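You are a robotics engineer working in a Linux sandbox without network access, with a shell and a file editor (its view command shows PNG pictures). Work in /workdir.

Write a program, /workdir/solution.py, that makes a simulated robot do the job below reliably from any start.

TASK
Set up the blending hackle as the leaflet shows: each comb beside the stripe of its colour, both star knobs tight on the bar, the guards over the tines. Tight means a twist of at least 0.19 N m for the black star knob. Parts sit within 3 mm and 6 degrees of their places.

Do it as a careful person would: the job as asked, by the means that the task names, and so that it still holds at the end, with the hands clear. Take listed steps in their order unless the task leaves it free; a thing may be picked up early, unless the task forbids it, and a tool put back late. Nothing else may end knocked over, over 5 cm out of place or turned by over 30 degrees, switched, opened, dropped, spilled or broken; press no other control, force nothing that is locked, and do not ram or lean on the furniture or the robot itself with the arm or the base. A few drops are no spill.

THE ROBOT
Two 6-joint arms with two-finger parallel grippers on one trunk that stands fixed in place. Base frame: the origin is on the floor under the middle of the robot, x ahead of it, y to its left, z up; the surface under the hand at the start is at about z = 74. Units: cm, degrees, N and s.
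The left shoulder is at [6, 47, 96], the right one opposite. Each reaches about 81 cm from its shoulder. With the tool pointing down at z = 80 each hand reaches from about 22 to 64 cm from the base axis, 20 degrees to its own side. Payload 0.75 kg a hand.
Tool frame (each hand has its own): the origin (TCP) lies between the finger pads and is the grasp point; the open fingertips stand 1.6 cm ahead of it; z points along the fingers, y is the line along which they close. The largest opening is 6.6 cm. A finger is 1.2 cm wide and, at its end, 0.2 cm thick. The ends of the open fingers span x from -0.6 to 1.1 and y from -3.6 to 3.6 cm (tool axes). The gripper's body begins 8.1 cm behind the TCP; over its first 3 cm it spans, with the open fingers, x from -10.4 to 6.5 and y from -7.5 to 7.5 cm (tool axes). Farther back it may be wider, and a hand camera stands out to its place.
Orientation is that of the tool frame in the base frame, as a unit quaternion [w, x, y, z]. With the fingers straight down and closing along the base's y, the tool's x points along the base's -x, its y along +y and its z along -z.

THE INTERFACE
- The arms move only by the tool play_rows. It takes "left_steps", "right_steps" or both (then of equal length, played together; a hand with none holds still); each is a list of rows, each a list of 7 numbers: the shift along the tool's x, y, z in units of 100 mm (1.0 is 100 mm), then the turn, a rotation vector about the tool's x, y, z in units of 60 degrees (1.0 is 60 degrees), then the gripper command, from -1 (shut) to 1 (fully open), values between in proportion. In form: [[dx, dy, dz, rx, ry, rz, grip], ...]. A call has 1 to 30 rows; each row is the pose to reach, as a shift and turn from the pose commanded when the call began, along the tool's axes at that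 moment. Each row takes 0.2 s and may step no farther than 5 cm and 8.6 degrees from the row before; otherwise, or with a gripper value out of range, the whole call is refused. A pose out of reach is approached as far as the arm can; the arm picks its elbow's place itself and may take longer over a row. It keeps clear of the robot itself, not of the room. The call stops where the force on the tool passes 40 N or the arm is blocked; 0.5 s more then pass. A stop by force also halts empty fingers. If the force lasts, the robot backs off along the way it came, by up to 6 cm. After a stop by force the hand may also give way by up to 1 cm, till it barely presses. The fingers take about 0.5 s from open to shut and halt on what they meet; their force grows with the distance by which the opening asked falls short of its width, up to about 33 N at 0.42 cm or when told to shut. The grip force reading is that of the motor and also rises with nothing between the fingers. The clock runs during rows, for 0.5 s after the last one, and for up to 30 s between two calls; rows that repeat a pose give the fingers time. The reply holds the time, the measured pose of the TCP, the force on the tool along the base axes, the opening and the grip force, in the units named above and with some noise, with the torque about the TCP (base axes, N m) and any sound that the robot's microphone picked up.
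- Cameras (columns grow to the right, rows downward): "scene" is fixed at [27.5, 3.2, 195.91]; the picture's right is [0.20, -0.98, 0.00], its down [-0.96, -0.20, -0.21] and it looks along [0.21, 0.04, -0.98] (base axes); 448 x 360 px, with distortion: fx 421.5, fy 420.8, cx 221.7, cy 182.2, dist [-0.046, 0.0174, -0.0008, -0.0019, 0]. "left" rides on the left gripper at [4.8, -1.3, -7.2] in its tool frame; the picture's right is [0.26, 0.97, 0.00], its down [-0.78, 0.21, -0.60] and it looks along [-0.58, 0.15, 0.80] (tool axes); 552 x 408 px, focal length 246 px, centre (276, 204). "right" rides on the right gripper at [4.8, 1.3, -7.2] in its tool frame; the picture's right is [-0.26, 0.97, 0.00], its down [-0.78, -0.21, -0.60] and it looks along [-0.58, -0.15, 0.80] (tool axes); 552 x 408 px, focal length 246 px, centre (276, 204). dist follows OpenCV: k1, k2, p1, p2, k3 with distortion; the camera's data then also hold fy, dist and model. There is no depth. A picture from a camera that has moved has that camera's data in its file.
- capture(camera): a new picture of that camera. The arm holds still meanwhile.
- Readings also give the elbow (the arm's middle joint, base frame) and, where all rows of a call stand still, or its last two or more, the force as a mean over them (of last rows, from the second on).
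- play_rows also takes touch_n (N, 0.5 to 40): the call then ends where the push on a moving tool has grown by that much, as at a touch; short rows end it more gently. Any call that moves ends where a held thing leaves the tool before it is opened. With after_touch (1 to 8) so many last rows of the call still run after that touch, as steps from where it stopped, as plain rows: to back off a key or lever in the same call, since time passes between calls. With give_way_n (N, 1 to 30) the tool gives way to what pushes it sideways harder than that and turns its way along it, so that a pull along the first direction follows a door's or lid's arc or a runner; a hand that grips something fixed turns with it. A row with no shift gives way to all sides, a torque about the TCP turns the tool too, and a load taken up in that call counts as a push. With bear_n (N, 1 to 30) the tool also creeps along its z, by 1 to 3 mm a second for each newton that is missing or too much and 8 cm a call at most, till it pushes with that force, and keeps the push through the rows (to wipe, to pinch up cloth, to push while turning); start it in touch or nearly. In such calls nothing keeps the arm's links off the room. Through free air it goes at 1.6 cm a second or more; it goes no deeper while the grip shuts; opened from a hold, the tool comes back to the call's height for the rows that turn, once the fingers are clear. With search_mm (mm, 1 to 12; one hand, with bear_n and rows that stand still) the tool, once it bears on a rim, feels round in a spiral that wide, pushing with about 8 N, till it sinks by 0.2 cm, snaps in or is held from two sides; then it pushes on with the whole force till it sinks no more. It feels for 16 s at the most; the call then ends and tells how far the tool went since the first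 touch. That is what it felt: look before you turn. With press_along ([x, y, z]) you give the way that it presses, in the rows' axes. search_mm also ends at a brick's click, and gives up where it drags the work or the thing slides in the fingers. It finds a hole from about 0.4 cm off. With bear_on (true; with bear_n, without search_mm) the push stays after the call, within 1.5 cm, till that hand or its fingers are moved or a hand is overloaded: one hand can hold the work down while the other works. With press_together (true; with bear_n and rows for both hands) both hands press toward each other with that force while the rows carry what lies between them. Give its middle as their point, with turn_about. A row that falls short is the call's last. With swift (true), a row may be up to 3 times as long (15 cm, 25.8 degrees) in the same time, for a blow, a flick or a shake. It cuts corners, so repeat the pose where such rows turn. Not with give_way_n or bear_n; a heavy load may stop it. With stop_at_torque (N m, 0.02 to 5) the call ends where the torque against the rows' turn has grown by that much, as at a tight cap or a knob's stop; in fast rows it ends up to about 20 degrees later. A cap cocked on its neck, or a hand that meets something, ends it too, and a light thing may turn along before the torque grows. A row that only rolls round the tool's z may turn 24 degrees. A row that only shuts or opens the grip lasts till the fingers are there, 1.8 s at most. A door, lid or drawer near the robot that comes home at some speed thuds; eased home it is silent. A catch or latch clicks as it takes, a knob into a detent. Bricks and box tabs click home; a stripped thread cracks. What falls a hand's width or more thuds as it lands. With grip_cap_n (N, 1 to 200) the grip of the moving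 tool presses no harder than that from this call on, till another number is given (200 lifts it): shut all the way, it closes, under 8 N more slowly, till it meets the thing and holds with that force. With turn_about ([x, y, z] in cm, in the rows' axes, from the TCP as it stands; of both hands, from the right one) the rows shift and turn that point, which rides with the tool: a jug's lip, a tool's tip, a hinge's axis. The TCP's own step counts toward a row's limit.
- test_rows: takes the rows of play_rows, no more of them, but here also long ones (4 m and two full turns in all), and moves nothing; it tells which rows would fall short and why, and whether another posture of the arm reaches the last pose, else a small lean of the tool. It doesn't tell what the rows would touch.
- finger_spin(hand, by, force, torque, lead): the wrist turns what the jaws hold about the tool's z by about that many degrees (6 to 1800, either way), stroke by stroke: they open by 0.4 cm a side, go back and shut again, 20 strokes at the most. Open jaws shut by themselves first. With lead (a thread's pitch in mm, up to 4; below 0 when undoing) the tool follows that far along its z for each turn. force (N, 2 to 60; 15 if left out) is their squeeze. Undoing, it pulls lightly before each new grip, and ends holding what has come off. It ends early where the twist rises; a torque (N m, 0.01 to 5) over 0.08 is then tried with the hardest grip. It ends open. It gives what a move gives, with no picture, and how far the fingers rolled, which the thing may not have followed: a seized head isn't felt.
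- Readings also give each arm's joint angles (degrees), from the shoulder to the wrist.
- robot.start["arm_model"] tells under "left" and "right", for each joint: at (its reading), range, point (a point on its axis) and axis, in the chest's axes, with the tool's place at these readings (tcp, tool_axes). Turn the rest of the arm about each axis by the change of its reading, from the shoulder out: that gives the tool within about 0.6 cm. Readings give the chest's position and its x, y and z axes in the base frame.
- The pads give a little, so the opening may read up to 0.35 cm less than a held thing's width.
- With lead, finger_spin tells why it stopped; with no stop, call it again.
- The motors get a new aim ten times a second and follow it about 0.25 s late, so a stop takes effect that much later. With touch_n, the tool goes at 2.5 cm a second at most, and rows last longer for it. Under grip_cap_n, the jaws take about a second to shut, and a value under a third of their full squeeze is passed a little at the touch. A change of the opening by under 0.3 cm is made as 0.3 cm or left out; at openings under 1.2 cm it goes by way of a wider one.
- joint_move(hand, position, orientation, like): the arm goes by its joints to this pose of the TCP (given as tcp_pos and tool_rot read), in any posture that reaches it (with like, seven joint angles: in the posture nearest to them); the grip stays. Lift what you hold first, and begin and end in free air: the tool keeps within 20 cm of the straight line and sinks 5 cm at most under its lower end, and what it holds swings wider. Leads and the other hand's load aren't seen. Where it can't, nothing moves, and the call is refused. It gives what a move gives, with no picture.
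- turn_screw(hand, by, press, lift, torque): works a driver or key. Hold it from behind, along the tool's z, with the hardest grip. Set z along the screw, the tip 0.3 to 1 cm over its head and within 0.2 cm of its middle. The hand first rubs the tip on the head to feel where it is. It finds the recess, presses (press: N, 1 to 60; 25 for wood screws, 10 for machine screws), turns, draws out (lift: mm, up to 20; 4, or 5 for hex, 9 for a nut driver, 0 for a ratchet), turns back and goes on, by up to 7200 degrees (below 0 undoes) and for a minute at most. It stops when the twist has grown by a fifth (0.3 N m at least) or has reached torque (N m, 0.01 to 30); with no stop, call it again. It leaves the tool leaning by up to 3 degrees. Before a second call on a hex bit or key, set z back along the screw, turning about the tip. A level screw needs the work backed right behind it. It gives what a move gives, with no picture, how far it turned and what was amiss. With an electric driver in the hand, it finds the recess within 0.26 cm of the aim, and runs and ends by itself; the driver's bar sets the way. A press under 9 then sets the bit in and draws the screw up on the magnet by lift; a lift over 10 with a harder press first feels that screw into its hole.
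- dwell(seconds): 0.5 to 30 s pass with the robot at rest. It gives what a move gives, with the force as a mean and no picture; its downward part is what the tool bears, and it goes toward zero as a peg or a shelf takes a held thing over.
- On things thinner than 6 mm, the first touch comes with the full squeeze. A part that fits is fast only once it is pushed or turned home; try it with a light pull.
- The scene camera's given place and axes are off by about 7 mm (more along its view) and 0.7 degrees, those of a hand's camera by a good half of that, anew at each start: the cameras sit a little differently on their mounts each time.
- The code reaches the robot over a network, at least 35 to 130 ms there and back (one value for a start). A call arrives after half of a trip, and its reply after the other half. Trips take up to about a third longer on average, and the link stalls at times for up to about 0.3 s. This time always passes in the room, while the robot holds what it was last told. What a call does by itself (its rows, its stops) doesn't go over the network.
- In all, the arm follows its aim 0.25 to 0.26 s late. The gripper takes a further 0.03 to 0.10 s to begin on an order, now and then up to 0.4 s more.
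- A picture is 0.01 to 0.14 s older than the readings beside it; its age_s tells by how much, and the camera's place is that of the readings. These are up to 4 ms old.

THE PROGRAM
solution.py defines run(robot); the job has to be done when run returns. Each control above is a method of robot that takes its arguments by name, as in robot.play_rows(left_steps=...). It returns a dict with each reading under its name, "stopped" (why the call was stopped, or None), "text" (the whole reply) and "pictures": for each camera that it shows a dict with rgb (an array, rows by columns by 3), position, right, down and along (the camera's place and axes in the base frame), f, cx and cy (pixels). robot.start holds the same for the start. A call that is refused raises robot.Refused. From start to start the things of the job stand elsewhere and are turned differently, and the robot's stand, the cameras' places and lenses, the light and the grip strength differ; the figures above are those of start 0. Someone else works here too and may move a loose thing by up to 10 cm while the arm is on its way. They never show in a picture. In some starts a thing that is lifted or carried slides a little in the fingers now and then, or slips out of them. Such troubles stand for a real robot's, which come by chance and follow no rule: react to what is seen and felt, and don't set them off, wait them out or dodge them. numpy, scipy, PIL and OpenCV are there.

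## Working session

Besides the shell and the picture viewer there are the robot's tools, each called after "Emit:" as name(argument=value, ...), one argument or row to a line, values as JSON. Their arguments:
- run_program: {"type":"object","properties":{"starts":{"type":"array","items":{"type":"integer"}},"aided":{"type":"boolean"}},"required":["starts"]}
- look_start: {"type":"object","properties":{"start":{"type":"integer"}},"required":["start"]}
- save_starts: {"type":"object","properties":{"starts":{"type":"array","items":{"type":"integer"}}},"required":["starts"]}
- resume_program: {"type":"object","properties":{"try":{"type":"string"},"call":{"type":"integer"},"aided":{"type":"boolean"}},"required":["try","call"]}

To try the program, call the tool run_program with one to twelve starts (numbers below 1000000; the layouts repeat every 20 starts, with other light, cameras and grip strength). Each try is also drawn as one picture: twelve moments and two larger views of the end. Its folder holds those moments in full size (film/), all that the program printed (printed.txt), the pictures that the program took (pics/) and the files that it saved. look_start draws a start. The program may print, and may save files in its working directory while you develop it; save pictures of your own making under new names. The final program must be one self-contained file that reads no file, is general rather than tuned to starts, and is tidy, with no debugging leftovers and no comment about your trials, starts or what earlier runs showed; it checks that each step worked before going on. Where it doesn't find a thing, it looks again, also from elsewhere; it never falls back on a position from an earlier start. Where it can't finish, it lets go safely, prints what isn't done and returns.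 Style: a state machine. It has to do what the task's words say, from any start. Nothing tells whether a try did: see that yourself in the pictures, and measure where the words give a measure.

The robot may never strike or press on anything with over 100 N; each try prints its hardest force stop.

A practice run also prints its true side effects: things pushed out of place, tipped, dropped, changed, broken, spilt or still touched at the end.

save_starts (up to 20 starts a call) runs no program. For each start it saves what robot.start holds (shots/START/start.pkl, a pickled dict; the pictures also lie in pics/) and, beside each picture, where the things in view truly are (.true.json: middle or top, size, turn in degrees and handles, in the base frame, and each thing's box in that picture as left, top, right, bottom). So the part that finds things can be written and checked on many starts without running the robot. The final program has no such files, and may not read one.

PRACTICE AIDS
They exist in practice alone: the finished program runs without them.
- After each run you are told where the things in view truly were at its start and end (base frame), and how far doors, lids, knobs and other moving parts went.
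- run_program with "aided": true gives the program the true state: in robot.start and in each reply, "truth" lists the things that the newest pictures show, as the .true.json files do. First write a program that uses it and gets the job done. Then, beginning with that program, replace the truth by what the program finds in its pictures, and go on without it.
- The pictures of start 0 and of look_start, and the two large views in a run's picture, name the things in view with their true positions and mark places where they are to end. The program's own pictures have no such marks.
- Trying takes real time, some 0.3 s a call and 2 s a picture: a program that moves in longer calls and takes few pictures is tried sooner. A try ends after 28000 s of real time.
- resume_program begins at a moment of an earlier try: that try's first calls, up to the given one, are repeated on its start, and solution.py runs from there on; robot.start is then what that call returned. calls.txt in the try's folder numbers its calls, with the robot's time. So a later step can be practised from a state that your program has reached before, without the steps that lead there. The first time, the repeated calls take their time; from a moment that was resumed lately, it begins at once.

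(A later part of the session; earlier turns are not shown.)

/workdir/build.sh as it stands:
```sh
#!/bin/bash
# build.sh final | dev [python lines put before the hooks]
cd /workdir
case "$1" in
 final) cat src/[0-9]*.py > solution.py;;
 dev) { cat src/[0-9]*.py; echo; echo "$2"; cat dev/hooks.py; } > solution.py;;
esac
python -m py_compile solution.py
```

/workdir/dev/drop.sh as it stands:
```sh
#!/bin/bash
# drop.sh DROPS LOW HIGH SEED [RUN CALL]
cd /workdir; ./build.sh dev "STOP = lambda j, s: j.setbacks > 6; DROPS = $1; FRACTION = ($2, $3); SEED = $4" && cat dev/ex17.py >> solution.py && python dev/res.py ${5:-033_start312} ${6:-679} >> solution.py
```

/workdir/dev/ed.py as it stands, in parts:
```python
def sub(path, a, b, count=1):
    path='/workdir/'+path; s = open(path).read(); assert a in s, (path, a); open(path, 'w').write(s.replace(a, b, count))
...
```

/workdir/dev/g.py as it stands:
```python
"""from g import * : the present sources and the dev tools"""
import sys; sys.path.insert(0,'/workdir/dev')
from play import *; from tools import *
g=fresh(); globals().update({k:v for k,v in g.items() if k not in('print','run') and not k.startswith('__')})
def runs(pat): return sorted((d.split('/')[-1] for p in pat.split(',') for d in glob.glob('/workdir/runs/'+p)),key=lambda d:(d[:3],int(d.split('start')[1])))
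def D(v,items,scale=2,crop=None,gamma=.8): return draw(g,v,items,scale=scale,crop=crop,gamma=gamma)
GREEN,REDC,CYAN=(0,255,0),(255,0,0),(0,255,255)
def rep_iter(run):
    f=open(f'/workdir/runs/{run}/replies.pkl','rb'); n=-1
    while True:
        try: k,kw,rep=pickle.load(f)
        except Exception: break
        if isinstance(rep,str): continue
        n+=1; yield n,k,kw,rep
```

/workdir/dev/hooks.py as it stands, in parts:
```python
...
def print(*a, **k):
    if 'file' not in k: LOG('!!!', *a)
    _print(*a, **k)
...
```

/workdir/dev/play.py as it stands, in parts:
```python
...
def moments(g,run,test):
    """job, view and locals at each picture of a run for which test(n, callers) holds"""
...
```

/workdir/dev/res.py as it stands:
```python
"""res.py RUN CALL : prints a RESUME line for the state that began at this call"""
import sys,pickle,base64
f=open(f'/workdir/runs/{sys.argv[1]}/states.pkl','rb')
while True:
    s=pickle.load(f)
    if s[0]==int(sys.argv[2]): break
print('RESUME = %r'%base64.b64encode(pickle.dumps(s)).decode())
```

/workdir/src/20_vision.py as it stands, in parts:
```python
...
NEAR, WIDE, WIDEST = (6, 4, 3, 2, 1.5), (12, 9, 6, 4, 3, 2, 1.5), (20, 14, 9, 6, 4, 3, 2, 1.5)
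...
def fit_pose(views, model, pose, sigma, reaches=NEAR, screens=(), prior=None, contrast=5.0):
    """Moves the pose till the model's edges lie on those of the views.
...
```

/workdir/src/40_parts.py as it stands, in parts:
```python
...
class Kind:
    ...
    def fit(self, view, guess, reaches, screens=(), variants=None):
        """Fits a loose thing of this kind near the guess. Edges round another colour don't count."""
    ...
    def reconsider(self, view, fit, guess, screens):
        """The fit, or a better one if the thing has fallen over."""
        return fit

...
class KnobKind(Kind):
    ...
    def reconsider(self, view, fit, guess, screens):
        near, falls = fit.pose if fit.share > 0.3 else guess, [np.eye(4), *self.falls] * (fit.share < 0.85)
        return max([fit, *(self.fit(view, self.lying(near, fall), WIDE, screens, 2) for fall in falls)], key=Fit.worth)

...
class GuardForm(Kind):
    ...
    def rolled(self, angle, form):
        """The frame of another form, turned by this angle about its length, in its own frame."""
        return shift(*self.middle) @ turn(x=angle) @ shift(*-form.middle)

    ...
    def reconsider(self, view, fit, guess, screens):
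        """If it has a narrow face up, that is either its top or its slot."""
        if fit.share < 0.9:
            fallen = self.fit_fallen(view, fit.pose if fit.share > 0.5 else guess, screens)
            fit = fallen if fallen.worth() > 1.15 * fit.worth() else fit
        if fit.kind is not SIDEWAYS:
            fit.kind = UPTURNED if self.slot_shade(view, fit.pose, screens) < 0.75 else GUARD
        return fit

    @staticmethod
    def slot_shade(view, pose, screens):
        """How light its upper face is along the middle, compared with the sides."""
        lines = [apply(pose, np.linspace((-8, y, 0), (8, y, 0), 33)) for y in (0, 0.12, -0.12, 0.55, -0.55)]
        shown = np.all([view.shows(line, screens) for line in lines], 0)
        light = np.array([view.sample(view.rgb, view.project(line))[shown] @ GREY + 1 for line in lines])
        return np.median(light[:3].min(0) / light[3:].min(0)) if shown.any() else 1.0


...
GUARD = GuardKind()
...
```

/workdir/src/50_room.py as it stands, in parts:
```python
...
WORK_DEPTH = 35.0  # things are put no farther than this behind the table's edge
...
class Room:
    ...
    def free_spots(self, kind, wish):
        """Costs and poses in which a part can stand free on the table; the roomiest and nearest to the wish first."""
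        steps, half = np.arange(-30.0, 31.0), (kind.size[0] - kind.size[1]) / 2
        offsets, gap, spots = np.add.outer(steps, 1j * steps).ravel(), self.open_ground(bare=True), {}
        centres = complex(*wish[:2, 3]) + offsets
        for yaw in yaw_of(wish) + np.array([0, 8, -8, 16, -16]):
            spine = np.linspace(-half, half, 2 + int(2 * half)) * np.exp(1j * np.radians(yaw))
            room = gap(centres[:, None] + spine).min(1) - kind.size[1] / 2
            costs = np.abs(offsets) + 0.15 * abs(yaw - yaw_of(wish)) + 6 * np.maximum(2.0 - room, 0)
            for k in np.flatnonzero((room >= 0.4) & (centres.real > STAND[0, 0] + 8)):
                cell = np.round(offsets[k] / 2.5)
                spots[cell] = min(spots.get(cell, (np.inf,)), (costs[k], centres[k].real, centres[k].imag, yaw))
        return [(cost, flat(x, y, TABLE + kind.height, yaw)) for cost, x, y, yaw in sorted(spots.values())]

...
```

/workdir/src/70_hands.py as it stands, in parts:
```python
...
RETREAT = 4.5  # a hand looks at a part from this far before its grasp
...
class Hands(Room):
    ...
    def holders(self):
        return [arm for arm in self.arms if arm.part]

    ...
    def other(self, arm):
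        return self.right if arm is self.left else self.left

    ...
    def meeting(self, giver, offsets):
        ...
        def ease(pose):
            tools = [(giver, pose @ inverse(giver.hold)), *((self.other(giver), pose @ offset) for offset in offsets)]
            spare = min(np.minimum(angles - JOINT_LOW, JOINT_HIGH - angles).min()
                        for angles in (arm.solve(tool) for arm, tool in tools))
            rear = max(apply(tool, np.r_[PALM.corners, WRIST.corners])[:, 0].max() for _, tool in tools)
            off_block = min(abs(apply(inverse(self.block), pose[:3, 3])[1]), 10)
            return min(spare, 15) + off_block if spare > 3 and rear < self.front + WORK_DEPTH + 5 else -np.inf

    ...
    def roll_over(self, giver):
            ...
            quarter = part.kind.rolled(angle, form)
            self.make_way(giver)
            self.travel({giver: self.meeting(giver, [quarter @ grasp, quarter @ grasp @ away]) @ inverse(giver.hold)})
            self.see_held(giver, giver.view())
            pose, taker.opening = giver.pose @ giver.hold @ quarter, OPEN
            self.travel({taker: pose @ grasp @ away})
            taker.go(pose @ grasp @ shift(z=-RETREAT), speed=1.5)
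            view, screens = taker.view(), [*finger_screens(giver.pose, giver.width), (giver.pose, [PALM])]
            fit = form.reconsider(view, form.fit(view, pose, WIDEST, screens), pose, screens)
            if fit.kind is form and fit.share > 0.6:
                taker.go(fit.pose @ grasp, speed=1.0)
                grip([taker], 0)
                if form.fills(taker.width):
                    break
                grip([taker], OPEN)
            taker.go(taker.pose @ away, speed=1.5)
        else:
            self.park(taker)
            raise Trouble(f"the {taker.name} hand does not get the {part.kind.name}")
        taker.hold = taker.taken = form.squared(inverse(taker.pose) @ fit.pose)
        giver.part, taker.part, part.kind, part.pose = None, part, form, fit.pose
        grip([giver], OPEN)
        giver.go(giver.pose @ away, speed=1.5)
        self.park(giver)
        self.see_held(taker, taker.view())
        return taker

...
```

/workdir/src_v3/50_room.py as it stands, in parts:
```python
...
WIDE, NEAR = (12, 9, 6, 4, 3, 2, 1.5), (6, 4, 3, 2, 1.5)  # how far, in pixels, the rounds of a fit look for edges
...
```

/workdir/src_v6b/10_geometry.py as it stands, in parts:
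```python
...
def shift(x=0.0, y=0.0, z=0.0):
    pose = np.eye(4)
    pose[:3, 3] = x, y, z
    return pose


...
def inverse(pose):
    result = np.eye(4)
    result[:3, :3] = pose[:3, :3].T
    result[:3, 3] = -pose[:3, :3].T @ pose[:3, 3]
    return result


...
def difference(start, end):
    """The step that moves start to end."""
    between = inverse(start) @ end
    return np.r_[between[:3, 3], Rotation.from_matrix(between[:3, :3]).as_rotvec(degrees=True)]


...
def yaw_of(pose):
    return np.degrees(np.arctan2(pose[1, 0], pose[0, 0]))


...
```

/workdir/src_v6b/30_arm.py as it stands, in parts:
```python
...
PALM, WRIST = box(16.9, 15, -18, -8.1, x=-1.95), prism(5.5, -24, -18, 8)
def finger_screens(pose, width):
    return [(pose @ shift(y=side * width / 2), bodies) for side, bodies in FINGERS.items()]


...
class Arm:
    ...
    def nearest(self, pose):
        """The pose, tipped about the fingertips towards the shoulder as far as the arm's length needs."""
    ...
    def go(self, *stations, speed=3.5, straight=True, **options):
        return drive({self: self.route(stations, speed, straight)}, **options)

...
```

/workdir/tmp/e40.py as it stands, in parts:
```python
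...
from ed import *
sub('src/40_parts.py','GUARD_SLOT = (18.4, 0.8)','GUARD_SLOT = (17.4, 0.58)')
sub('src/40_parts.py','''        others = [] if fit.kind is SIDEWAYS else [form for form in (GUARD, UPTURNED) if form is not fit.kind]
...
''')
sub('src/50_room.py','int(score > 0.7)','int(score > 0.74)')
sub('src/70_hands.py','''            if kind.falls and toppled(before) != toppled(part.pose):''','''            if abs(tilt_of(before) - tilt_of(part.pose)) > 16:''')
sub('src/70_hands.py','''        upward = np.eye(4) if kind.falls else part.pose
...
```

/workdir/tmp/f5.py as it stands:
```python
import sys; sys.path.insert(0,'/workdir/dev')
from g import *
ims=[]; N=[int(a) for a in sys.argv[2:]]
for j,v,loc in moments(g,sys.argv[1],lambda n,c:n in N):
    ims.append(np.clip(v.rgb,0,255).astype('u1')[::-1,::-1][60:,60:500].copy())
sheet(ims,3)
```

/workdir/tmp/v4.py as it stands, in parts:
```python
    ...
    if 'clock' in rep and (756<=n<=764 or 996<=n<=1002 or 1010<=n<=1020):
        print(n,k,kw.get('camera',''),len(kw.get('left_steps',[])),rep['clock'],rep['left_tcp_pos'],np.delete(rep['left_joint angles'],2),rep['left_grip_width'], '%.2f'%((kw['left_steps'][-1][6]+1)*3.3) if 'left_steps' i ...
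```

```bash
cd /workdir && cat src/30_arm.py
```

```text
# ------------------------------------------------------------------ the arms

SHOULDER = np.array([6.0, 47.0, 96.0])
UPPER_ARM, ELBOW_SET, FOREARM, HAND = 30.0, 5.955, 30.0, 19.97
JOINT_LOW = np.array([-170, -45, 33, -115, 14, -168])
JOINT_HIGH = np.array([170, 66, 150, 115, 122, 168])
STIFFNESS = np.array([1.2, 4.0, 5.0, 0.8, 2.5, 0.15])  # N m a degree
OPEN = 6.6
LEANS = (-38.0, 50.0)  # within these the hand keeps off the table; above zero the camera is on the low side
TABLE = 74.0
DOWN = np.diag([-1.0, 1.0, -1.0, 1.0])
TIPS = shift(0.47, 0.0, 1.6)
CAMERAS = {
    "left": frame([[0.2563, -0.7758, -0.5765], [0.9666, 0.2055, 0.1531], [0, -0.5965, 0.8026]], [4.858, -1.2, -7.138]),
    "right": frame([[-0.2562, -0.7756, -0.5769], [0.9666, -0.2054, -0.1531], [0, -0.5969, 0.8024]],
                   [4.865, 1.263, -7.223]),
}
# How far the terms of an arm's error model may stray: base, flange, joint zeros, waves of the big joints, links.
ERROR_SIGMA = np.r_[[0.3] * 6, [0.15] * 3, [0.3] * 3, 1, 1, 1, 2.5, 1.5, 2.5, [0.45] * 6, 0.3, 0.3]


def hand_pose(point, heading, lean=0.0, towards=None):
    """The tool with its fingertips at the point, its camera facing the heading and its fingers leaning.

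    They point away from the wrist towards the heading, unless another bearing is given."""
    towards = heading if towards is None else towards
    return shift(*point) @ turn(z=towards) @ turn(y=-lean) @ turn(z=heading - towards) @ DOWN @ inverse(TIPS)


def forward(shoulder, angles, stretch=(0.0, 0.0)):
    waist, lift, elbow, roll, pitch, spin = angles
    return (shift(*shoulder) @ turn(z=waist) @ turn(y=lift) @ shift(ELBOW_SET, 0, UPPER_ARM + stretch[0])
            @ turn(y=elbow) @ shift(z=FOREARM + stretch[1]) @ turn(z=roll) @ turn(y=pitch) @ turn(z=spin)
            @ shift(z=HAND))


def backward(shoulder, pose):
    """The joint angles for a tool pose; for one out of reach, those of the straight arm."""
    wrist = pose[:3, 3] - HAND * pose[:3, 2] - shoulder
    upper, span = np.hypot(UPPER_ARM, ELBOW_SET), np.linalg.norm(wrist)
    bend = np.arctan2(ELBOW_SET, UPPER_ARM)
    cosines = (upper ** 2 + span ** 2 - FOREARM ** 2) / (2 * upper * span), \
        (span ** 2 - upper ** 2 - FOREARM ** 2) / (2 * upper * FOREARM)
    inner, outer = np.arccos(np.clip(cosines, -1, 1))
    waist, lift, elbow = np.degrees([np.arctan2(wrist[1], wrist[0]),
                                     np.arctan2(np.hypot(*wrist[:2]), wrist[2]) - inner - bend, outer + bend])
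    rest = (turn(z=waist) @ turn(y=lift + elbow))[:3, :3].T @ pose[:3, :3]
    hand = np.arctan2(rest[1, 2], rest[0, 2]), np.arccos(np.clip(rest[2, 2], -1, 1)), np.arctan2(rest[2, 1], -rest[2, 0])
    return np.r_[waist, lift, elbow, np.degrees(hand)]


def in_range(angles, spare=0.0):
    return bool(((angles > JOINT_LOW - spare) & (angles < JOINT_HIGH + spare)).all())


def finger_rows(width):
    """Samples along the dark outline of the two open fingertips."""
    rows = []
    for side in (1, -1):
        front, rear = np.array([[0.964, side * (width / 2 + 0.031), 1.672], [-0.016, side * (width / 2 - 0.019), 1.555]])
        for a, b, outward in ((front, front + [0.609, side * 1.275, -3], [1, 0, 0.6]), (front, rear, [0, -side, 0.5]),
                              (rear, rear + [-1.053, side * 0.285, -3], [-0.3, -side, 0])):
            rows.append(edge_rows(a, b, outward, -GREY, CAMERAS["left"][:3, 3], spacing=0.01))
    return np.vstack(rows)


def finger_body(side, levels):
    return Convex([[x, side * y, z] for z, xs, ys in levels for x in xs for y in ys])


FINGERS = {side: [finger_body(side, [(1.72, (-0.08, 1.02), (-0.05, 0.1)), (-4.2, (-2.15, 2.25), (0.45, 2.6))]),
                  finger_body(side, [(-4.05, (-2.1, 2.35), (0.4, 2.5)), (-4.7, (-2.3, 3.0), (0.4, 2.65)),
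                                     (-6.2, (-2.8, 2.95), (0.4, 2.75))])] for side in (1, -1)}
PALM, WRIST = box(16.9, 15, -18, -8.1, x=-1.95), prism(5.5, -24, -18, 8)


def finger_screens(pose, width):
    return [(pose @ shift(y=side * width / 2), bodies) for side, bodies in FINGERS.items()]


class Trouble(Exception):
    """A step did not work."""


class Rethink(Trouble):
    """A part was seen to lie otherwise than the step had reckoned with."""


class Arm:
    """One arm. Its poses are those of the real fingers: the motor readings corrected by an error model."""

    def __init__(self, robot, name):
        self.robot, self.name = robot, name
        self.side = 1 if name == "left" else -1
        self.shoulder = SHOULDER * [1, self.side, 1]
        self.errors = np.zeros(len(ERROR_SIGMA))
        self.mount = CAMERAS[name]
        self.gains = np.ones(3)
        self.opening = OPEN
        self.part = self.hold = self.taken = None  # what it holds; how that lies in it now, and did at first
        self.read(robot.start)
        self.resume()

    def read(self, reply):
        w, x, y, z = reply[self.name + "_tool_rot"]
        joints = np.delete(reply[self.name + "_joint angles"], 2) * [-self.side, 1, 1, -self.side, 1, -self.side]
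        axes = Rotation.from_quat([x, y, z, w]).as_matrix() + forward(self.shoulder, joints)[:3, :3]
        self.angles = backward(self.shoulder, frame(axes, reply[self.name + "_tcp_pos"]))
        self.width = reply[self.name + "_grip_width"]
        self.reply = reply

    def pose_at(self, angles, errors=None):
        errors = self.errors if errors is None else errors
        wave = np.radians(2 * (angles[:3] - [-35 * self.side, 35, 70]))
        angles = angles + errors[12:18] + np.r_[errors[18:21] * np.sin(wave) + errors[21:24] * (np.cos(wave) - 1), 0, 0, 0]
        base = moved(shift(*self.shoulder), errors[:6])
        return moved(base @ forward(np.zeros(3), angles, errors[24:26]), errors[6:12])

    @property
    def pose(self):
        return self.pose_at(self.angles)

    @property
    def tips(self):
        return (self.pose @ TIPS)[:3, 3]

    def solve(self, pose):
        """The joint angles that put the real fingers at this pose."""
        ideal = angles = backward(self.shoulder, pose)
        aim = pose
        for _ in range(3):
            aim = pose @ inverse(self.pose_at(angles)) @ forward(self.shoulder, angles)
            angles = backward(self.shoulder, aim)
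        angles[5] = ideal[5] + wrap(angles[5] - ideal[5])
        return angles

    def reaches(self, pose):
        return in_range(self.solve(pose))

    def nearest(self, pose):
        """The pose, tipped about the fingertips towards the shoulder as far as the arm's length needs."""
        tips = (pose @ TIPS)[:3, 3]
        radial = flat(*tips, self.bearing(tips))
        for lean in range(40):
            tipped = radial @ turn(y=-lean) @ inverse(radial) @ pose
            if self.solve(tipped)[2] > JOINT_LOW[2] + 1:
                break
        return tipped

    def swung(self, point, offset):
        """The pose, turned about the wrist so that a point of the tool shifts by a small offset."""
        wrist = apply(self.pose, [0, 0, -HAND])
        lever = apply(self.pose, point) - wrist
        return shift(*wrist) @ turn(*np.degrees(np.cross(lever, offset) / (lever @ lever))) @ shift(*-wrist) @ self.pose

    def bearing(self, point):
        return np.degrees(np.arctan2(point[1] - self.shoulder[1], point[0] - self.shoulder[0]))

    def distance(self, point):
        return np.linalg.norm(point[:2] - self.shoulder[:2])

    def slack(self, angles):
        """How far each joint sags under its order, and how far friction lets it trail."""
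        lift, fore = np.radians([angles[1], angles[1] + angles[2]])
        load = 5.4 * np.sin(lift + 0.17) + 2.9 * np.sin(fore)
        return (np.array([0, 0.2 + 0.14 * load, 0.35, 0, 0, 0]),
                np.array([0.06, 0.16 + 0.095 * abs(load), 0.2, 0.06, 0.06, 0.06]))

    def levers(self, angles):
        """For each joint, its torque for a unit force on the fingertips along each of the base axes."""
        tips = [(forward(self.shoulder, angles + step) @ TIPS)[:3, 3] for step in np.r_[np.zeros((1, 6)), 1e-3 * np.eye(6)]]
        return np.degrees(np.array(tips[1:]) - tips[0]) * 10

    def order_for(self, angles, way, push=None):
        sag, trail = self.slack(angles)
        strain = 0 if push is None else self.levers(angles) @ push / STIFFNESS
        return forward(self.shoulder, angles - sag + way * trail + strain)

    def push(self):
        """The force of the fingertips, told by how far the joints stay from their orders."""
        sag, trail = self.slack(self.angles)
        strain = backward(self.shoulder, self.aim) + sag - self.way * trail - self.angles
        weight = 1 / (0.15 + 0.3 * trail[:5]) / STIFFNESS[:5]
        return np.linalg.lstsq(self.levers(self.angles)[:5] * weight[:, None],
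                               (strain * STIFFNESS)[:5] * weight, rcond=None)[0]

    def twist(self):
        """The torque about the fingers' direction, in N m."""
        return abs(self.pose[:3, 2] @ self.reply[self.name + "_torque"])

    def resume(self):
        """Takes up from the readings after the robot has moved or stopped by itself."""
        self.way, self.drawn = np.zeros(6), False
        self.aim = self.order_for(self.angles, self.way)

    def orders(self, path, push):
        """The orders that lead the joints along a path, each joint with the lead that its friction needs."""
        orders, before, turned = [], self.angles, self.angles[1]
        for angles in path:
            moving = np.abs(angles - before) > 0.04
            if moving[1] and (angles[1] - before[1]) * self.way[1] <= 0:
                turned = before[1]
            self.way = np.where(moving, np.sign(angles - before), self.way)
            before = np.where(moving, angles, before)
            orders.append(self.order_for(angles, self.way, push))
        self.drawn = abs(before[1] - turned) >= min(2.5, np.ptp(np.r_[self.angles[1], path[:, 1]]) / 2)
        return orders

    def settle(self):
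        """Tells from the readings after a free move where the motors' aim really is.

        A shoulder that turned back at the very end may have stuck anywhere within its friction."""
        ways = [self.way] if self.drawn else [np.r_[self.way[0], way, self.way[2:]] for way in np.linspace(-1, 1, 9)]
        drifts = np.array([difference(self.aim, self.order_for(self.angles, way)) for way in ways])
        sizes = np.linalg.norm(drifts[:, :3], axis=1)
        if sizes.min() > 1.6:
            raise Trouble(f"something is in the {self.name} hand's way")
        self.way = ways[sizes.argmin()]
        self.aim = moved(self.aim, drifts[sizes.argmin()] * (1.0 if sizes.min() > 0.5 else 0.6))

    def route(self, stations, speed=3.5, straight=True):
        """Joint angles for rows through the stations, at a speed in cm a row, slowing down at the end."""
        dense, last = [self.angles], self.pose
        for station in stations:
            step = difference(last, station)
            count = int(max(np.linalg.norm(step[:3]) / 2, np.linalg.norm(step[3:]) / 6)) + 1
            if straight:
                dense += [self.solve(moved(last, step * k / count)) for k in range(1, count + 1)]
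            else:
                dense += list(np.linspace(dense[-1], self.solve(station), count + 1)[1:])
            last = station
        dense = np.array(dense)
        if not in_range(dense[-1], 3.5):
            raise Trouble(f"the {self.name} hand can't reach there")
        poses = [forward(self.shoulder, angles) for angles in dense]
        steps = np.array([difference(a, b) for a, b in zip(poses, poses[1:])])
        lengths = np.maximum(np.linalg.norm(steps[:, :3], axis=1), np.linalg.norm(steps[:, 3:], axis=1) / 2.2)
        marks = np.r_[0, np.cumsum(np.maximum(lengths, 0.25 * np.abs(np.diff(dense, axis=0)).max(1)) + 1e-6)]
        stops, pace = [marks[-1]], min(speed, 0.12)
        while stops[-1] - pace > 0:
            stops.append(stops[-1] - pace)
            pace = min(speed, 2.5 * pace)
        return np.array([[np.interp(stop, marks, joint) for joint in dense.T] for stop in stops[::-1]])

    def go(self, *stations, speed=3.5, straight=True, **options):
        return drive({self: self.route(stations, speed, straight)}, **options)

    def feel(self):
        """Lets the robot feel round with the held part, pressing down, till that sinks.

        A search that runs out leaves the motors' aim unknown, so it is ended with a stop by touch."""
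        down = -self.pose[2, :3]
        unknown = play([{self: self.aim}] * 2, True, bear_n=8, search_mm=4, press_along=down.tolist())
        self.resume()
        if unknown and self.go(shift(z=-2.5) @ self.pose, speed=0.2, free=False, may_stop=True, touch_n=1):
            raise Trouble(f"the {self.name} hand feels nothing under it")

    def view(self, picture=None):
        picture = picture or self.robot.capture(camera=self.name)["pictures"][self.name]
        view = View(picture, self.pose @ self.mount, self.gains)
        view.arm, view.angles = self, self.angles
        view.screens = finger_screens(self.pose, self.width)
        return view

    def outlook(self, pose):
        """What the camera would have in sight with the open hand at this pose."""
        view = View(self.robot.start["pictures"][self.name], pose @ self.mount)
        view.screens = finger_screens(pose, OPEN)
        return view

    def balance(self, view):
        """Sets the camera's gains so that the table has its usual colour."""
        pixels = view.project(np.dstack([Plan((33, -45), (62, 45), 0.5).grid, np.full((58, 180), TABLE)]))
        colours = view.sample(cv2.blur(view.rgb, (5, 5)), pixels)[view.inside(pixels)] + 1
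        logs = np.log(colours)
        warm, green = logs[:, 0] - logs[:, 2], logs[:, 1] - (logs[:, 0] + logs[:, 2]) / 2
        table = (np.abs(warm - 0.08) < 0.2) & (green > 0.06) & (colours[:, 1] > 60)
        if table.sum() > 200:
            change = np.array([132, 142, 127]) / np.median(colours[table], 0)
            self.gains = self.gains * change
            view.rgb, view.shades = np.minimum(view.rgb * change, 255 * self.gains.min()).astype(np.float32), {}

    def find_fingers(self, picture):
        """Measures the camera's place on the gripper from the open fingers in its picture."""
        rows = finger_rows(self.width)
        fit = fit_pose([View(picture, CAMERAS[self.name])], lambda eye: rows, np.eye(4), [0.35] * 3 + [0.25] * 3,
                       (24, 24, 16, 10, 6, 4, 3, 2))
        self.mount = inverse(fit.pose) @ CAMERAS[self.name]
        return fit.share > 0.8


def drive(paths, free=True, push=None, may_stop=False, **options):
    """Leads arms along paths of joint angles, all at once. Tells whether they got through.

    A free move is one that touches nothing; push is the force that the fingertips are to exert."""
    count = max(len(path) for path in paths.values())
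    orders = {}
    for arm, path in paths.items():
        marks = np.linspace(len(path), 1, count)[::-1] - 1
        orders[arm] = [arm.aim] + arm.orders(np.transpose([np.interp(marks, range(len(path)), joint)
                                                           for joint in np.transpose(path)]), push)
    rows = []
    for index in range(count):
        steps = {arm: difference(*poses[index:index + 2]) for arm, poses in orders.items()}
        parts = int(max(max(np.linalg.norm(step[:3]) / 4.7, np.linalg.norm(step[3:]) / 8.4) for step in steps.values())) + 1
        rows += [{arm: moved(orders[arm][index], step * k / parts) for arm, step in steps.items()}
                 for k in range(1, parts + 1)]
    done = all(play(rows[first:first + 30], may_stop, **options) for first in range(0, len(rows), 30))
    if done and free:
        for arm in paths:
            arm.settle()
    return done


def grip(arms, opening):
    for arm in arms:
        arm.opening = opening
    play([{arm: arm.aim for arm in arms}] * 2)


def play(rows, may_stop=False, **options):
    """Sends rows, each an order for the same arms, to the motors."""
    for arm in rows[0]:
        grip = float(np.clip(2 * arm.opening / OPEN - 1, -1, 1))
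        options[arm.name + "_steps"] = [(difference(arm.aim, row[arm]) / [10, 10, 10, 60, 60, 60]).tolist() + [grip]
                                        for row in rows]
    reply = arm.robot.play_rows(**options)
    for arm, order in rows[-1].items():
        arm.read(reply)
        arm.aim = order
        if reply["stopped"]:
            arm.resume()
    if reply["stopped"] and not may_stop:
        raise Trouble(f"the {arm.name} arm was stopped: {reply['stopped']}")
    return not reply["stopped"]


class Calibration:
    """A Kalman filter over both arms' error models and the places of the things that lie flat on the table."""

    def __init__(self, arms):
        self.arms = arms
        self.values = np.zeros(2 * len(ERROR_SIGMA))
        self.covariance = np.diag(np.tile(ERROR_SIGMA, 2) ** 2)
        self.marks = {}

    def add(self, name, pose):
        """Starts a landmark anew near this pose."""
        if name not in self.marks:
            self.marks[name] = len(self.values), pose[2, 3]
            self.values, self.covariance = np.pad(self.values, (0, 3)), np.pad(self.covariance, (0, 3))
        own = slice(self.marks[name][0], self.marks[name][0] + 3)
        self.values[own] = pose[0, 3], pose[1, 3], yaw_of(pose)
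        self.covariance[own], self.covariance[:, own] = 0, 0
        self.covariance[own, own] = np.diag([10.0, 10.0, 20.0]) ** 2

    def loosen(self, name, cm, degrees):
        """Allows for a landmark having crept."""
        own = self.marks[name][0] + np.arange(3)
        self.covariance[own, own] += np.square([cm, cm, degrees])

    def place(self, name, values=None):
        first, height = self.marks[name]
        x, y, yaw = (self.values if values is None else values)[first:first + 3]
        return flat(x, y, height, yaw)

    def update(self, name, view, fit):
        """Takes in a sighting of a landmark, and puts the view's camera where the new model has it."""
        arm, size = view.arm, len(ERROR_SIGMA)
        seen = inverse(view.pose) @ fit.pose
        own = size * self.arms.index(arm) + np.arange(size)
        used = np.r_[own, self.marks[name][0] + np.arange(3)]
        noise = 4 * fit.covariance + np.diag([0.1, 0.1, 0.15, 0.8, 0.8, 0.3]) ** 2

        def misfit(values):
            return difference(self.place(name, values), arm.pose_at(view.angles, values[own]) @ arm.mount @ seen)

        for fresh in (False, True):
            values = self.values
            for _ in range(2):
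                slopes, now = np.zeros((6, len(values))), misfit(values)
                slopes[:, used] = np.array([misfit(values + 1e-3 * step) - now
                                            for step in np.eye(len(values))[used]]).T * 1e3
                surprise = now + slopes @ (self.values - values)
                weight = np.linalg.inv(slopes @ self.covariance @ slopes.T + noise)
                gain = self.covariance @ slopes.T @ weight
                values = self.values - gain @ surprise
            self.surprise = surprise @ weight @ surprise
            if self.surprise < 30:
                self.values, self.covariance = values, self.covariance - gain @ slopes @ self.covariance
                break
            if not fresh:
                self.add(name, flat(*fit.pose[:2, 3], self.marks[name][1], yaw_of(fit.pose)))
        for number, each in enumerate(self.arms):
            each.errors = self.values[size * number:size * (number + 1)].copy()
        view.move_to(arm.pose_at(view.angles) @ arm.mount)
        return view.pose @ seen
```

```bash
cd /workdir && grep -n "stopped\|left the" runs/038_start312/calls.txt | head -3; python - <<'EOF'
import sys; sys.path.insert(0,'/workdir/dev')
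from g import *
for n,k,kw,rep in rep_iter('038_start312'):
    if rep.get('stopped'): print(n,k,rep['stopped'],rep['left_tcp_pos'])
EOF
python tmp/f5.py 038_start312 843 850 894 1019 1026 1300
```

```text
175 play_rows stopped in row 30 (left hand): the arm was blocked (forearm on something outside); the commanded pose is now the measured one [65.71, 51.59, 87.98]
```

View /workdir/tmp/a.png

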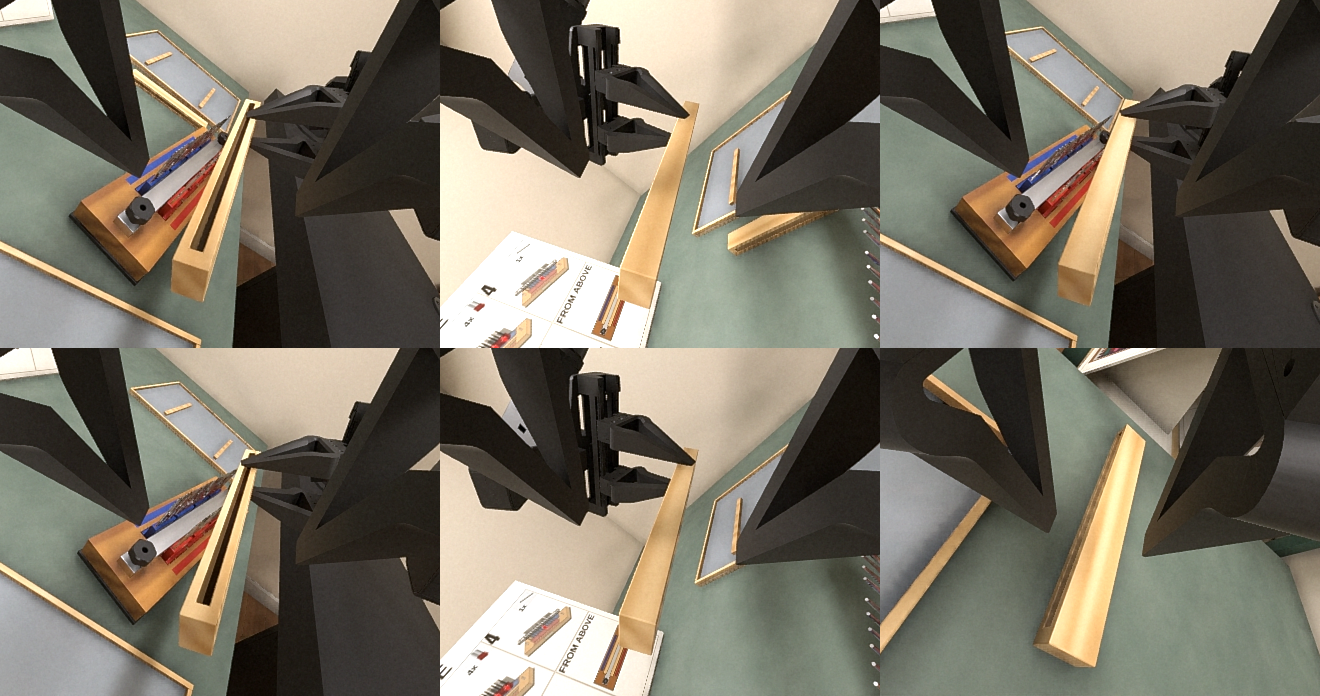

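```bash
cd /workdir && grep -n "WORK_DEPTH" src/*.py | cut -c1-170; grep -m2 "edge " runs/038_start312/log.txt | cut -c1-80; cat > tmp/e41.py <<'EOF'
import sys; sys.path.insert(0,'/workdir/dev')
from ed import *
sub('src/40_parts.py','''UPTURNED if self.slot_shade(view, fit.pose, screens) < 0.75 else GUARD''','''UPTURNED if self.slot_shows(view, fit.pose, screens) else GUARD''')
sub('src/40_parts.py','''    def slot_shade(view, pose, screens):
        """How light its upper face is along the middle, compared with the sides."""''','''    def slot_shows(view, pose, screens):
        """Whether its upper face is much darker along the middle than at the sides."""''')
sub('src/40_parts.py','''        return np.median(light[:3].min(0) / light[3:].min(0)) if shown.any() else 1.0''','''        return shown.any() and np.median(light[:3].min(0) / light[3:].min(0)) < 0.75''')
sub('src/70_hands.py','''            fit = form.reconsider(view, form.fit(view, pose, WIDEST, screens), pose, screens)
            if fit.kind is form and fit.share > 0.6:
''','''            fit = fit_pose([view], form.model, pose, [0.3, 0.5, 0.5, 3, 3, 3], WIDE, screens)
            if fit.share > 0.5 and not form.slot_shows(view, fit.pose, screens):
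''')
sub('src/70_hands.py','''            tools = [(giver, pose @ inverse(giver.hold)), *((self.other(giver), pose @ offset) for offset in offsets)]
''','''            tools = [(giver, pose @ inverse(giver.hold) @ shift(z=-back)) for back in (0, RETREAT)]
            tools += [(self.other(giver), pose @ offset) for offset in offsets]
''')
sub('src/70_hands.py','''        giver.go(giver.pose @ away, speed=1.5)
''','''        giver.go(giver.nearest(giver.pose @ shift(z=-RETREAT)), speed=1.5)
''')
sub('src/50_room.py','''            costs = np.abs(offsets) + 0.15 * abs(yaw - yaw_of(wish)) + 6 * np.maximum(2.0 - room, 0)
''','''            beyond = np.maximum(centres.real + spine.real.max() - self.edge - WORK_DEPTH, 0)
            costs = np.abs(offsets) + 0.15 * abs(yaw - yaw_of(wish)) + 6 * np.maximum(2.0 - room, 0) + 10 * beyond
''')
EOF
python tmp/e41.py; cat > tmp/f10.py <<'EOF'
import sys; sys.path.insert(0,'/workdir/dev')
from g import *
for run in ['038_start312','037_start312']:
  for j,v,loc in moments(g,run,lambda n,c:c[0]=='roll_over'):
    giver=j.holders()[0]; taker=j.other(giver)
    if v.arm is giver: continue
    sc=[*finger_screens(giver.pose, giver.width), (giver.pose, [PALM])]
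    pose=min((giver.pose@giver.hold@giver.part.kind.rolled(a,GUARD) for a in (90,-90)),key=lambda p:p[:3,2]@taker.pose[:3,2])
    for R in (WIDE,WIDEST):
        f=fit_pose([v],guard_model,pose,[0.3,.5,.5,3,3,3],R,sc); print(v.n,'%.2f'%f.share,difference(pose,f.pose).round(2),GUARD.slot_shows(v,f.pose,sc),end=' | ')
    print()
EOF
python tmp/f10.py
```

```text
src/50_room.py:5:WORK_DEPTH = 35.0  # things are put no farther than this behind the table's edge
src/60_tow.py:52:        front, rear = min(outline.real.min(), edge) - 0.3, max(outline.real.max() + 0.3, edge + WORK_DEPTH)
src/70_hands.py:220:            return min(spare, 15) + off_block if spare > 3 and rear < self.front + WORK_DEPTH + 5 else -np.inf
  spot  share 0.00 n 40 guard edge 21.6 
  spot  share 0.00 n 12 guard edge 21.6 
843 0.52 [-0.3   0.17 -0.54 -0.65 -1.01 -1.01] False | 843 0.97 [-0.11 -0.22 -0.02 -1.54  0.07 -1.16] True | 
850 0.78 [-0.24  0.13 -0.19 -0.43  0.77 -0.16] False | 850 0.79 [-0.25  0.13 -0.19 -0.39  0.78 -0.16] False | 
894 0.98 [-0.11 -0.06 -0.07  0.17  0.29 -0.22] False | 894 0.98 [-0.11 -0.06 -0.07  0.16  0.29 -0.22] False | 
944 0.86 [-0.13  0.13  0.13  2.44 -0.07 -0.55] False | 944 0.91 [-0.23  0.16  0.02  0.78  0.27 -0.39] False | 
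1019 0.97 [-0.07 -0.08 -0.03 -0.15  0.24 -0.33] True | 1019 0.97 [-0.18 -0.14 -0.31  0.75 -0.3  -0.25] True | 
1026 0.75 [-0.4  -0.01 -0.53 -1.9   0.16  0.14] False | 1026 0.75 [-0.4  -0.01 -0.53 -1.91  0.17  0.14] False | 
1112 0.90 [-0.08  0.12  0.08  2.77 -0.02 -0.49] False | 1112 0.95 [-0.15  0.15 -0.02  0.78  0.21 -0.37] False | 
869 0.96 [-0.09 -0.09 -0.06  0.73  0.04 -0.55] True | 869 0.97 [-0.09 -0.09 -0.06  0.73  0.04 -0.55] True | 
994 0.98 [-0.08 -0.09 -0.11 -1.51  0.29 -0.15] False | 994 0.98 [-0.08 -0.09 -0.11 -1.51  0.29 -0.15] False | 
```

```bash
cd /workdir && sed -i 's/\[0.3, 0.5, 0.5, 3, 3, 3\], WIDE, screens)/[0.3, 0.5, 0.5, 3, 3, 3], WIDEST, screens)/; s/if fit.share > 0.5 and not form.slot_shows/if fit.share > 0.6 and not form.slot_shows/' src/70_hands.py && sed -i 's/spine.real.max() - self.edge - WORK_DEPTH/spine.real.max() - self.front - WORK_DEPTH/' src/50_room.py && sed -n 1,92p src/60_tow.py | grep -n "edge\|RELAY" | cut -c1-150; python tmp/f5.py 037_start312 869 994
```

```text
9:RELAY = 10.8  # how far behind the block's middle the hands pass things to each other
33:        outline, relay = centre[:, None] + axis[:, None] * self.OUTLINE, centre - 1j * RELAY * axis
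48:        block, edge = self.room.block, self.room.front
52:        front, rear = min(outline.real.min(), edge) - 0.3, max(outline.real.max() + 0.3, edge + WORK_DEPTH)
74:                                           + 0.3 * np.maximum(edge + 1 - outline.real.min(1), 0))
```

View /workdir/tmp/a.png

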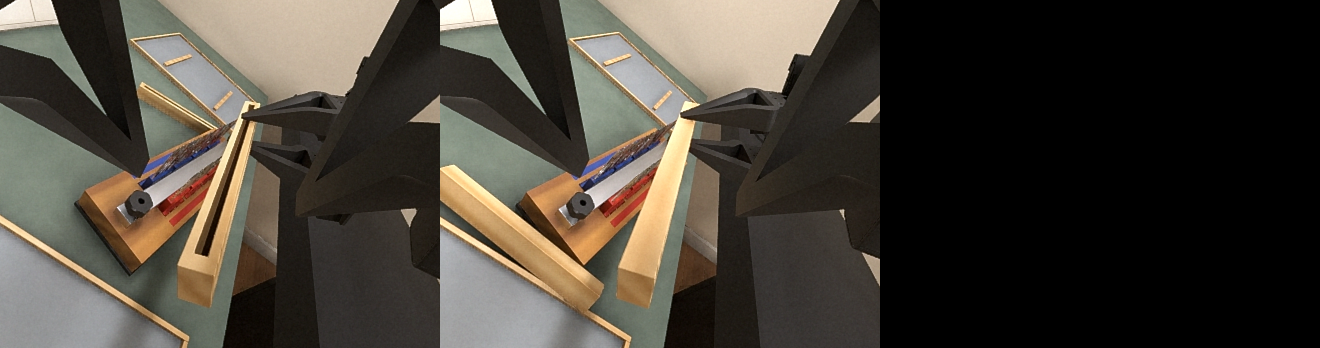

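```bash
cd /workdir && dev/drop.sh 7 0 .75 1 && echo ok
```

```text
ok
```

Emit:
resume_program(
  try="033_start312",
  call=679,
  aided=true,
)

```text
start 312: the program ran to its end; ended at 2589 s after 734 calls; force stops 1, the hardest at 50 N; side effects: none; picture: runs/039_start312/film.png
truly, at the start (base frame, cm): hackle block middle [47.9, -4.6, 76.8], turned -148.0 degrees; fine blue comb middle [54.9, 39.2, 79.2], turned 40.0 degrees; fine blue comb middle [41.1, 27.9, 79.2], turned 21.0 degrees; fine blue comb middle [31.8, 23.3, 79.2], turned 48.0 degrees; fine blue comb middle [57.0, 25.8, 79.2], turned 136.0 degrees; coarse red comb middle [53.1, 31.3, 79.2], turned 130.0 degrees; coarse red comb middle [41.7, 36.1, 79.2], turned -118.0 degrees; coarse red comb middle [47.0, 25.2, 79.2], turned 82.0 degrees; coarse red comb middle [37.4, 34.1, 79.2], turned -94.0 degrees; clamp bar middle [41.4, -19.4, 74.6], turned -169.0 degrees; tine guard middle [47.5, -31.2, 76.6], turned -2.0 degrees; tine guard middle [44.5, -41.7, 76.6], turned -5.0 degrees; black star knob middle [29.5, -42.8, 75.5], turned 72.0 degrees; black star knob middle [35.3, -45.2, 75.5], turned -169.0 degrees; hackle comb tray middle [44.3, 29.3, 74.6], turned -90.0 degrees; hackle bar tray middle [44.7, -38.7, 74.6], turned -95.0 degrees
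truly, at the end (base frame, cm): hackle block middle [35.8, -1.4, 76.8], turned -108.0 degrees; fine blue comb middle [38.2, 0.2, 81.0], turned -108.0 degrees; fine blue comb middle [36.8, -4.1, 81.0], turned -108.0 degrees; fine blue comb middle [35.3, -8.4, 81.0], turned 72.0 degrees; fine blue comb middle [39.6, 4.4, 81.0], turned 72.0 degrees; coarse red comb middle [36.3, 5.5, 81.0], turned 72.0 degrees; coarse red comb middle [33.5, -3.0, 81.0], turned 72.0 degrees; coarse red comb middle [34.9, 1.2, 81.0], turned 72.0 degrees; coarse red comb middle [32.1, -7.3, 81.0], turned -108.0 degrees; clamp bar middle [35.9, -1.4, 78.2], turned -108.0 degrees; tine guard middle [34.2, -1.0, 85.0], turned -108.0 degrees; tine guard middle [37.5, -1.9, 85.0], turned 72.0 degrees; black star knob middle [39.7, 10.2, 79.7], turned -156.0 degrees; black star knob middle [32.0, -13.0, 79.7], turned -25.0 degrees; hackle comb tray middle [44.4, 28.3, 74.6], turned -89.0 degrees; hackle bar tray middle [44.8, -38.7, 74.6], turned -95.0 degrees
guard: dropped on purpose
guard: dropped on purpose
guard: dropped on purpose
guard: the guard lies otherwise than it seemed
guard: the right arm was stopped: stopped in row 1 (right hand): the force on the tool passed its limit at 50 N (the readings are from after the stop); the commanded pose is now the measured one
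guard: dropped on purpose
guard: dropped on purpose
guard: the guard lies otherwise than it seemed
guard: the guard lies otherwise than it seemed
guard: something is in the left hand's way
survey: something is in the left hand's way
guard: the fingers did not get the upturned guard
guard: the guard lies otherwise than it seemed
guard: dropped on purpose
guard: dropped on purpose
guard: the guard lies otherwise than it seemed
guard: the right hand does not get the upturned guard
recover: something is in the left hand's way
The hackle is set up.
```

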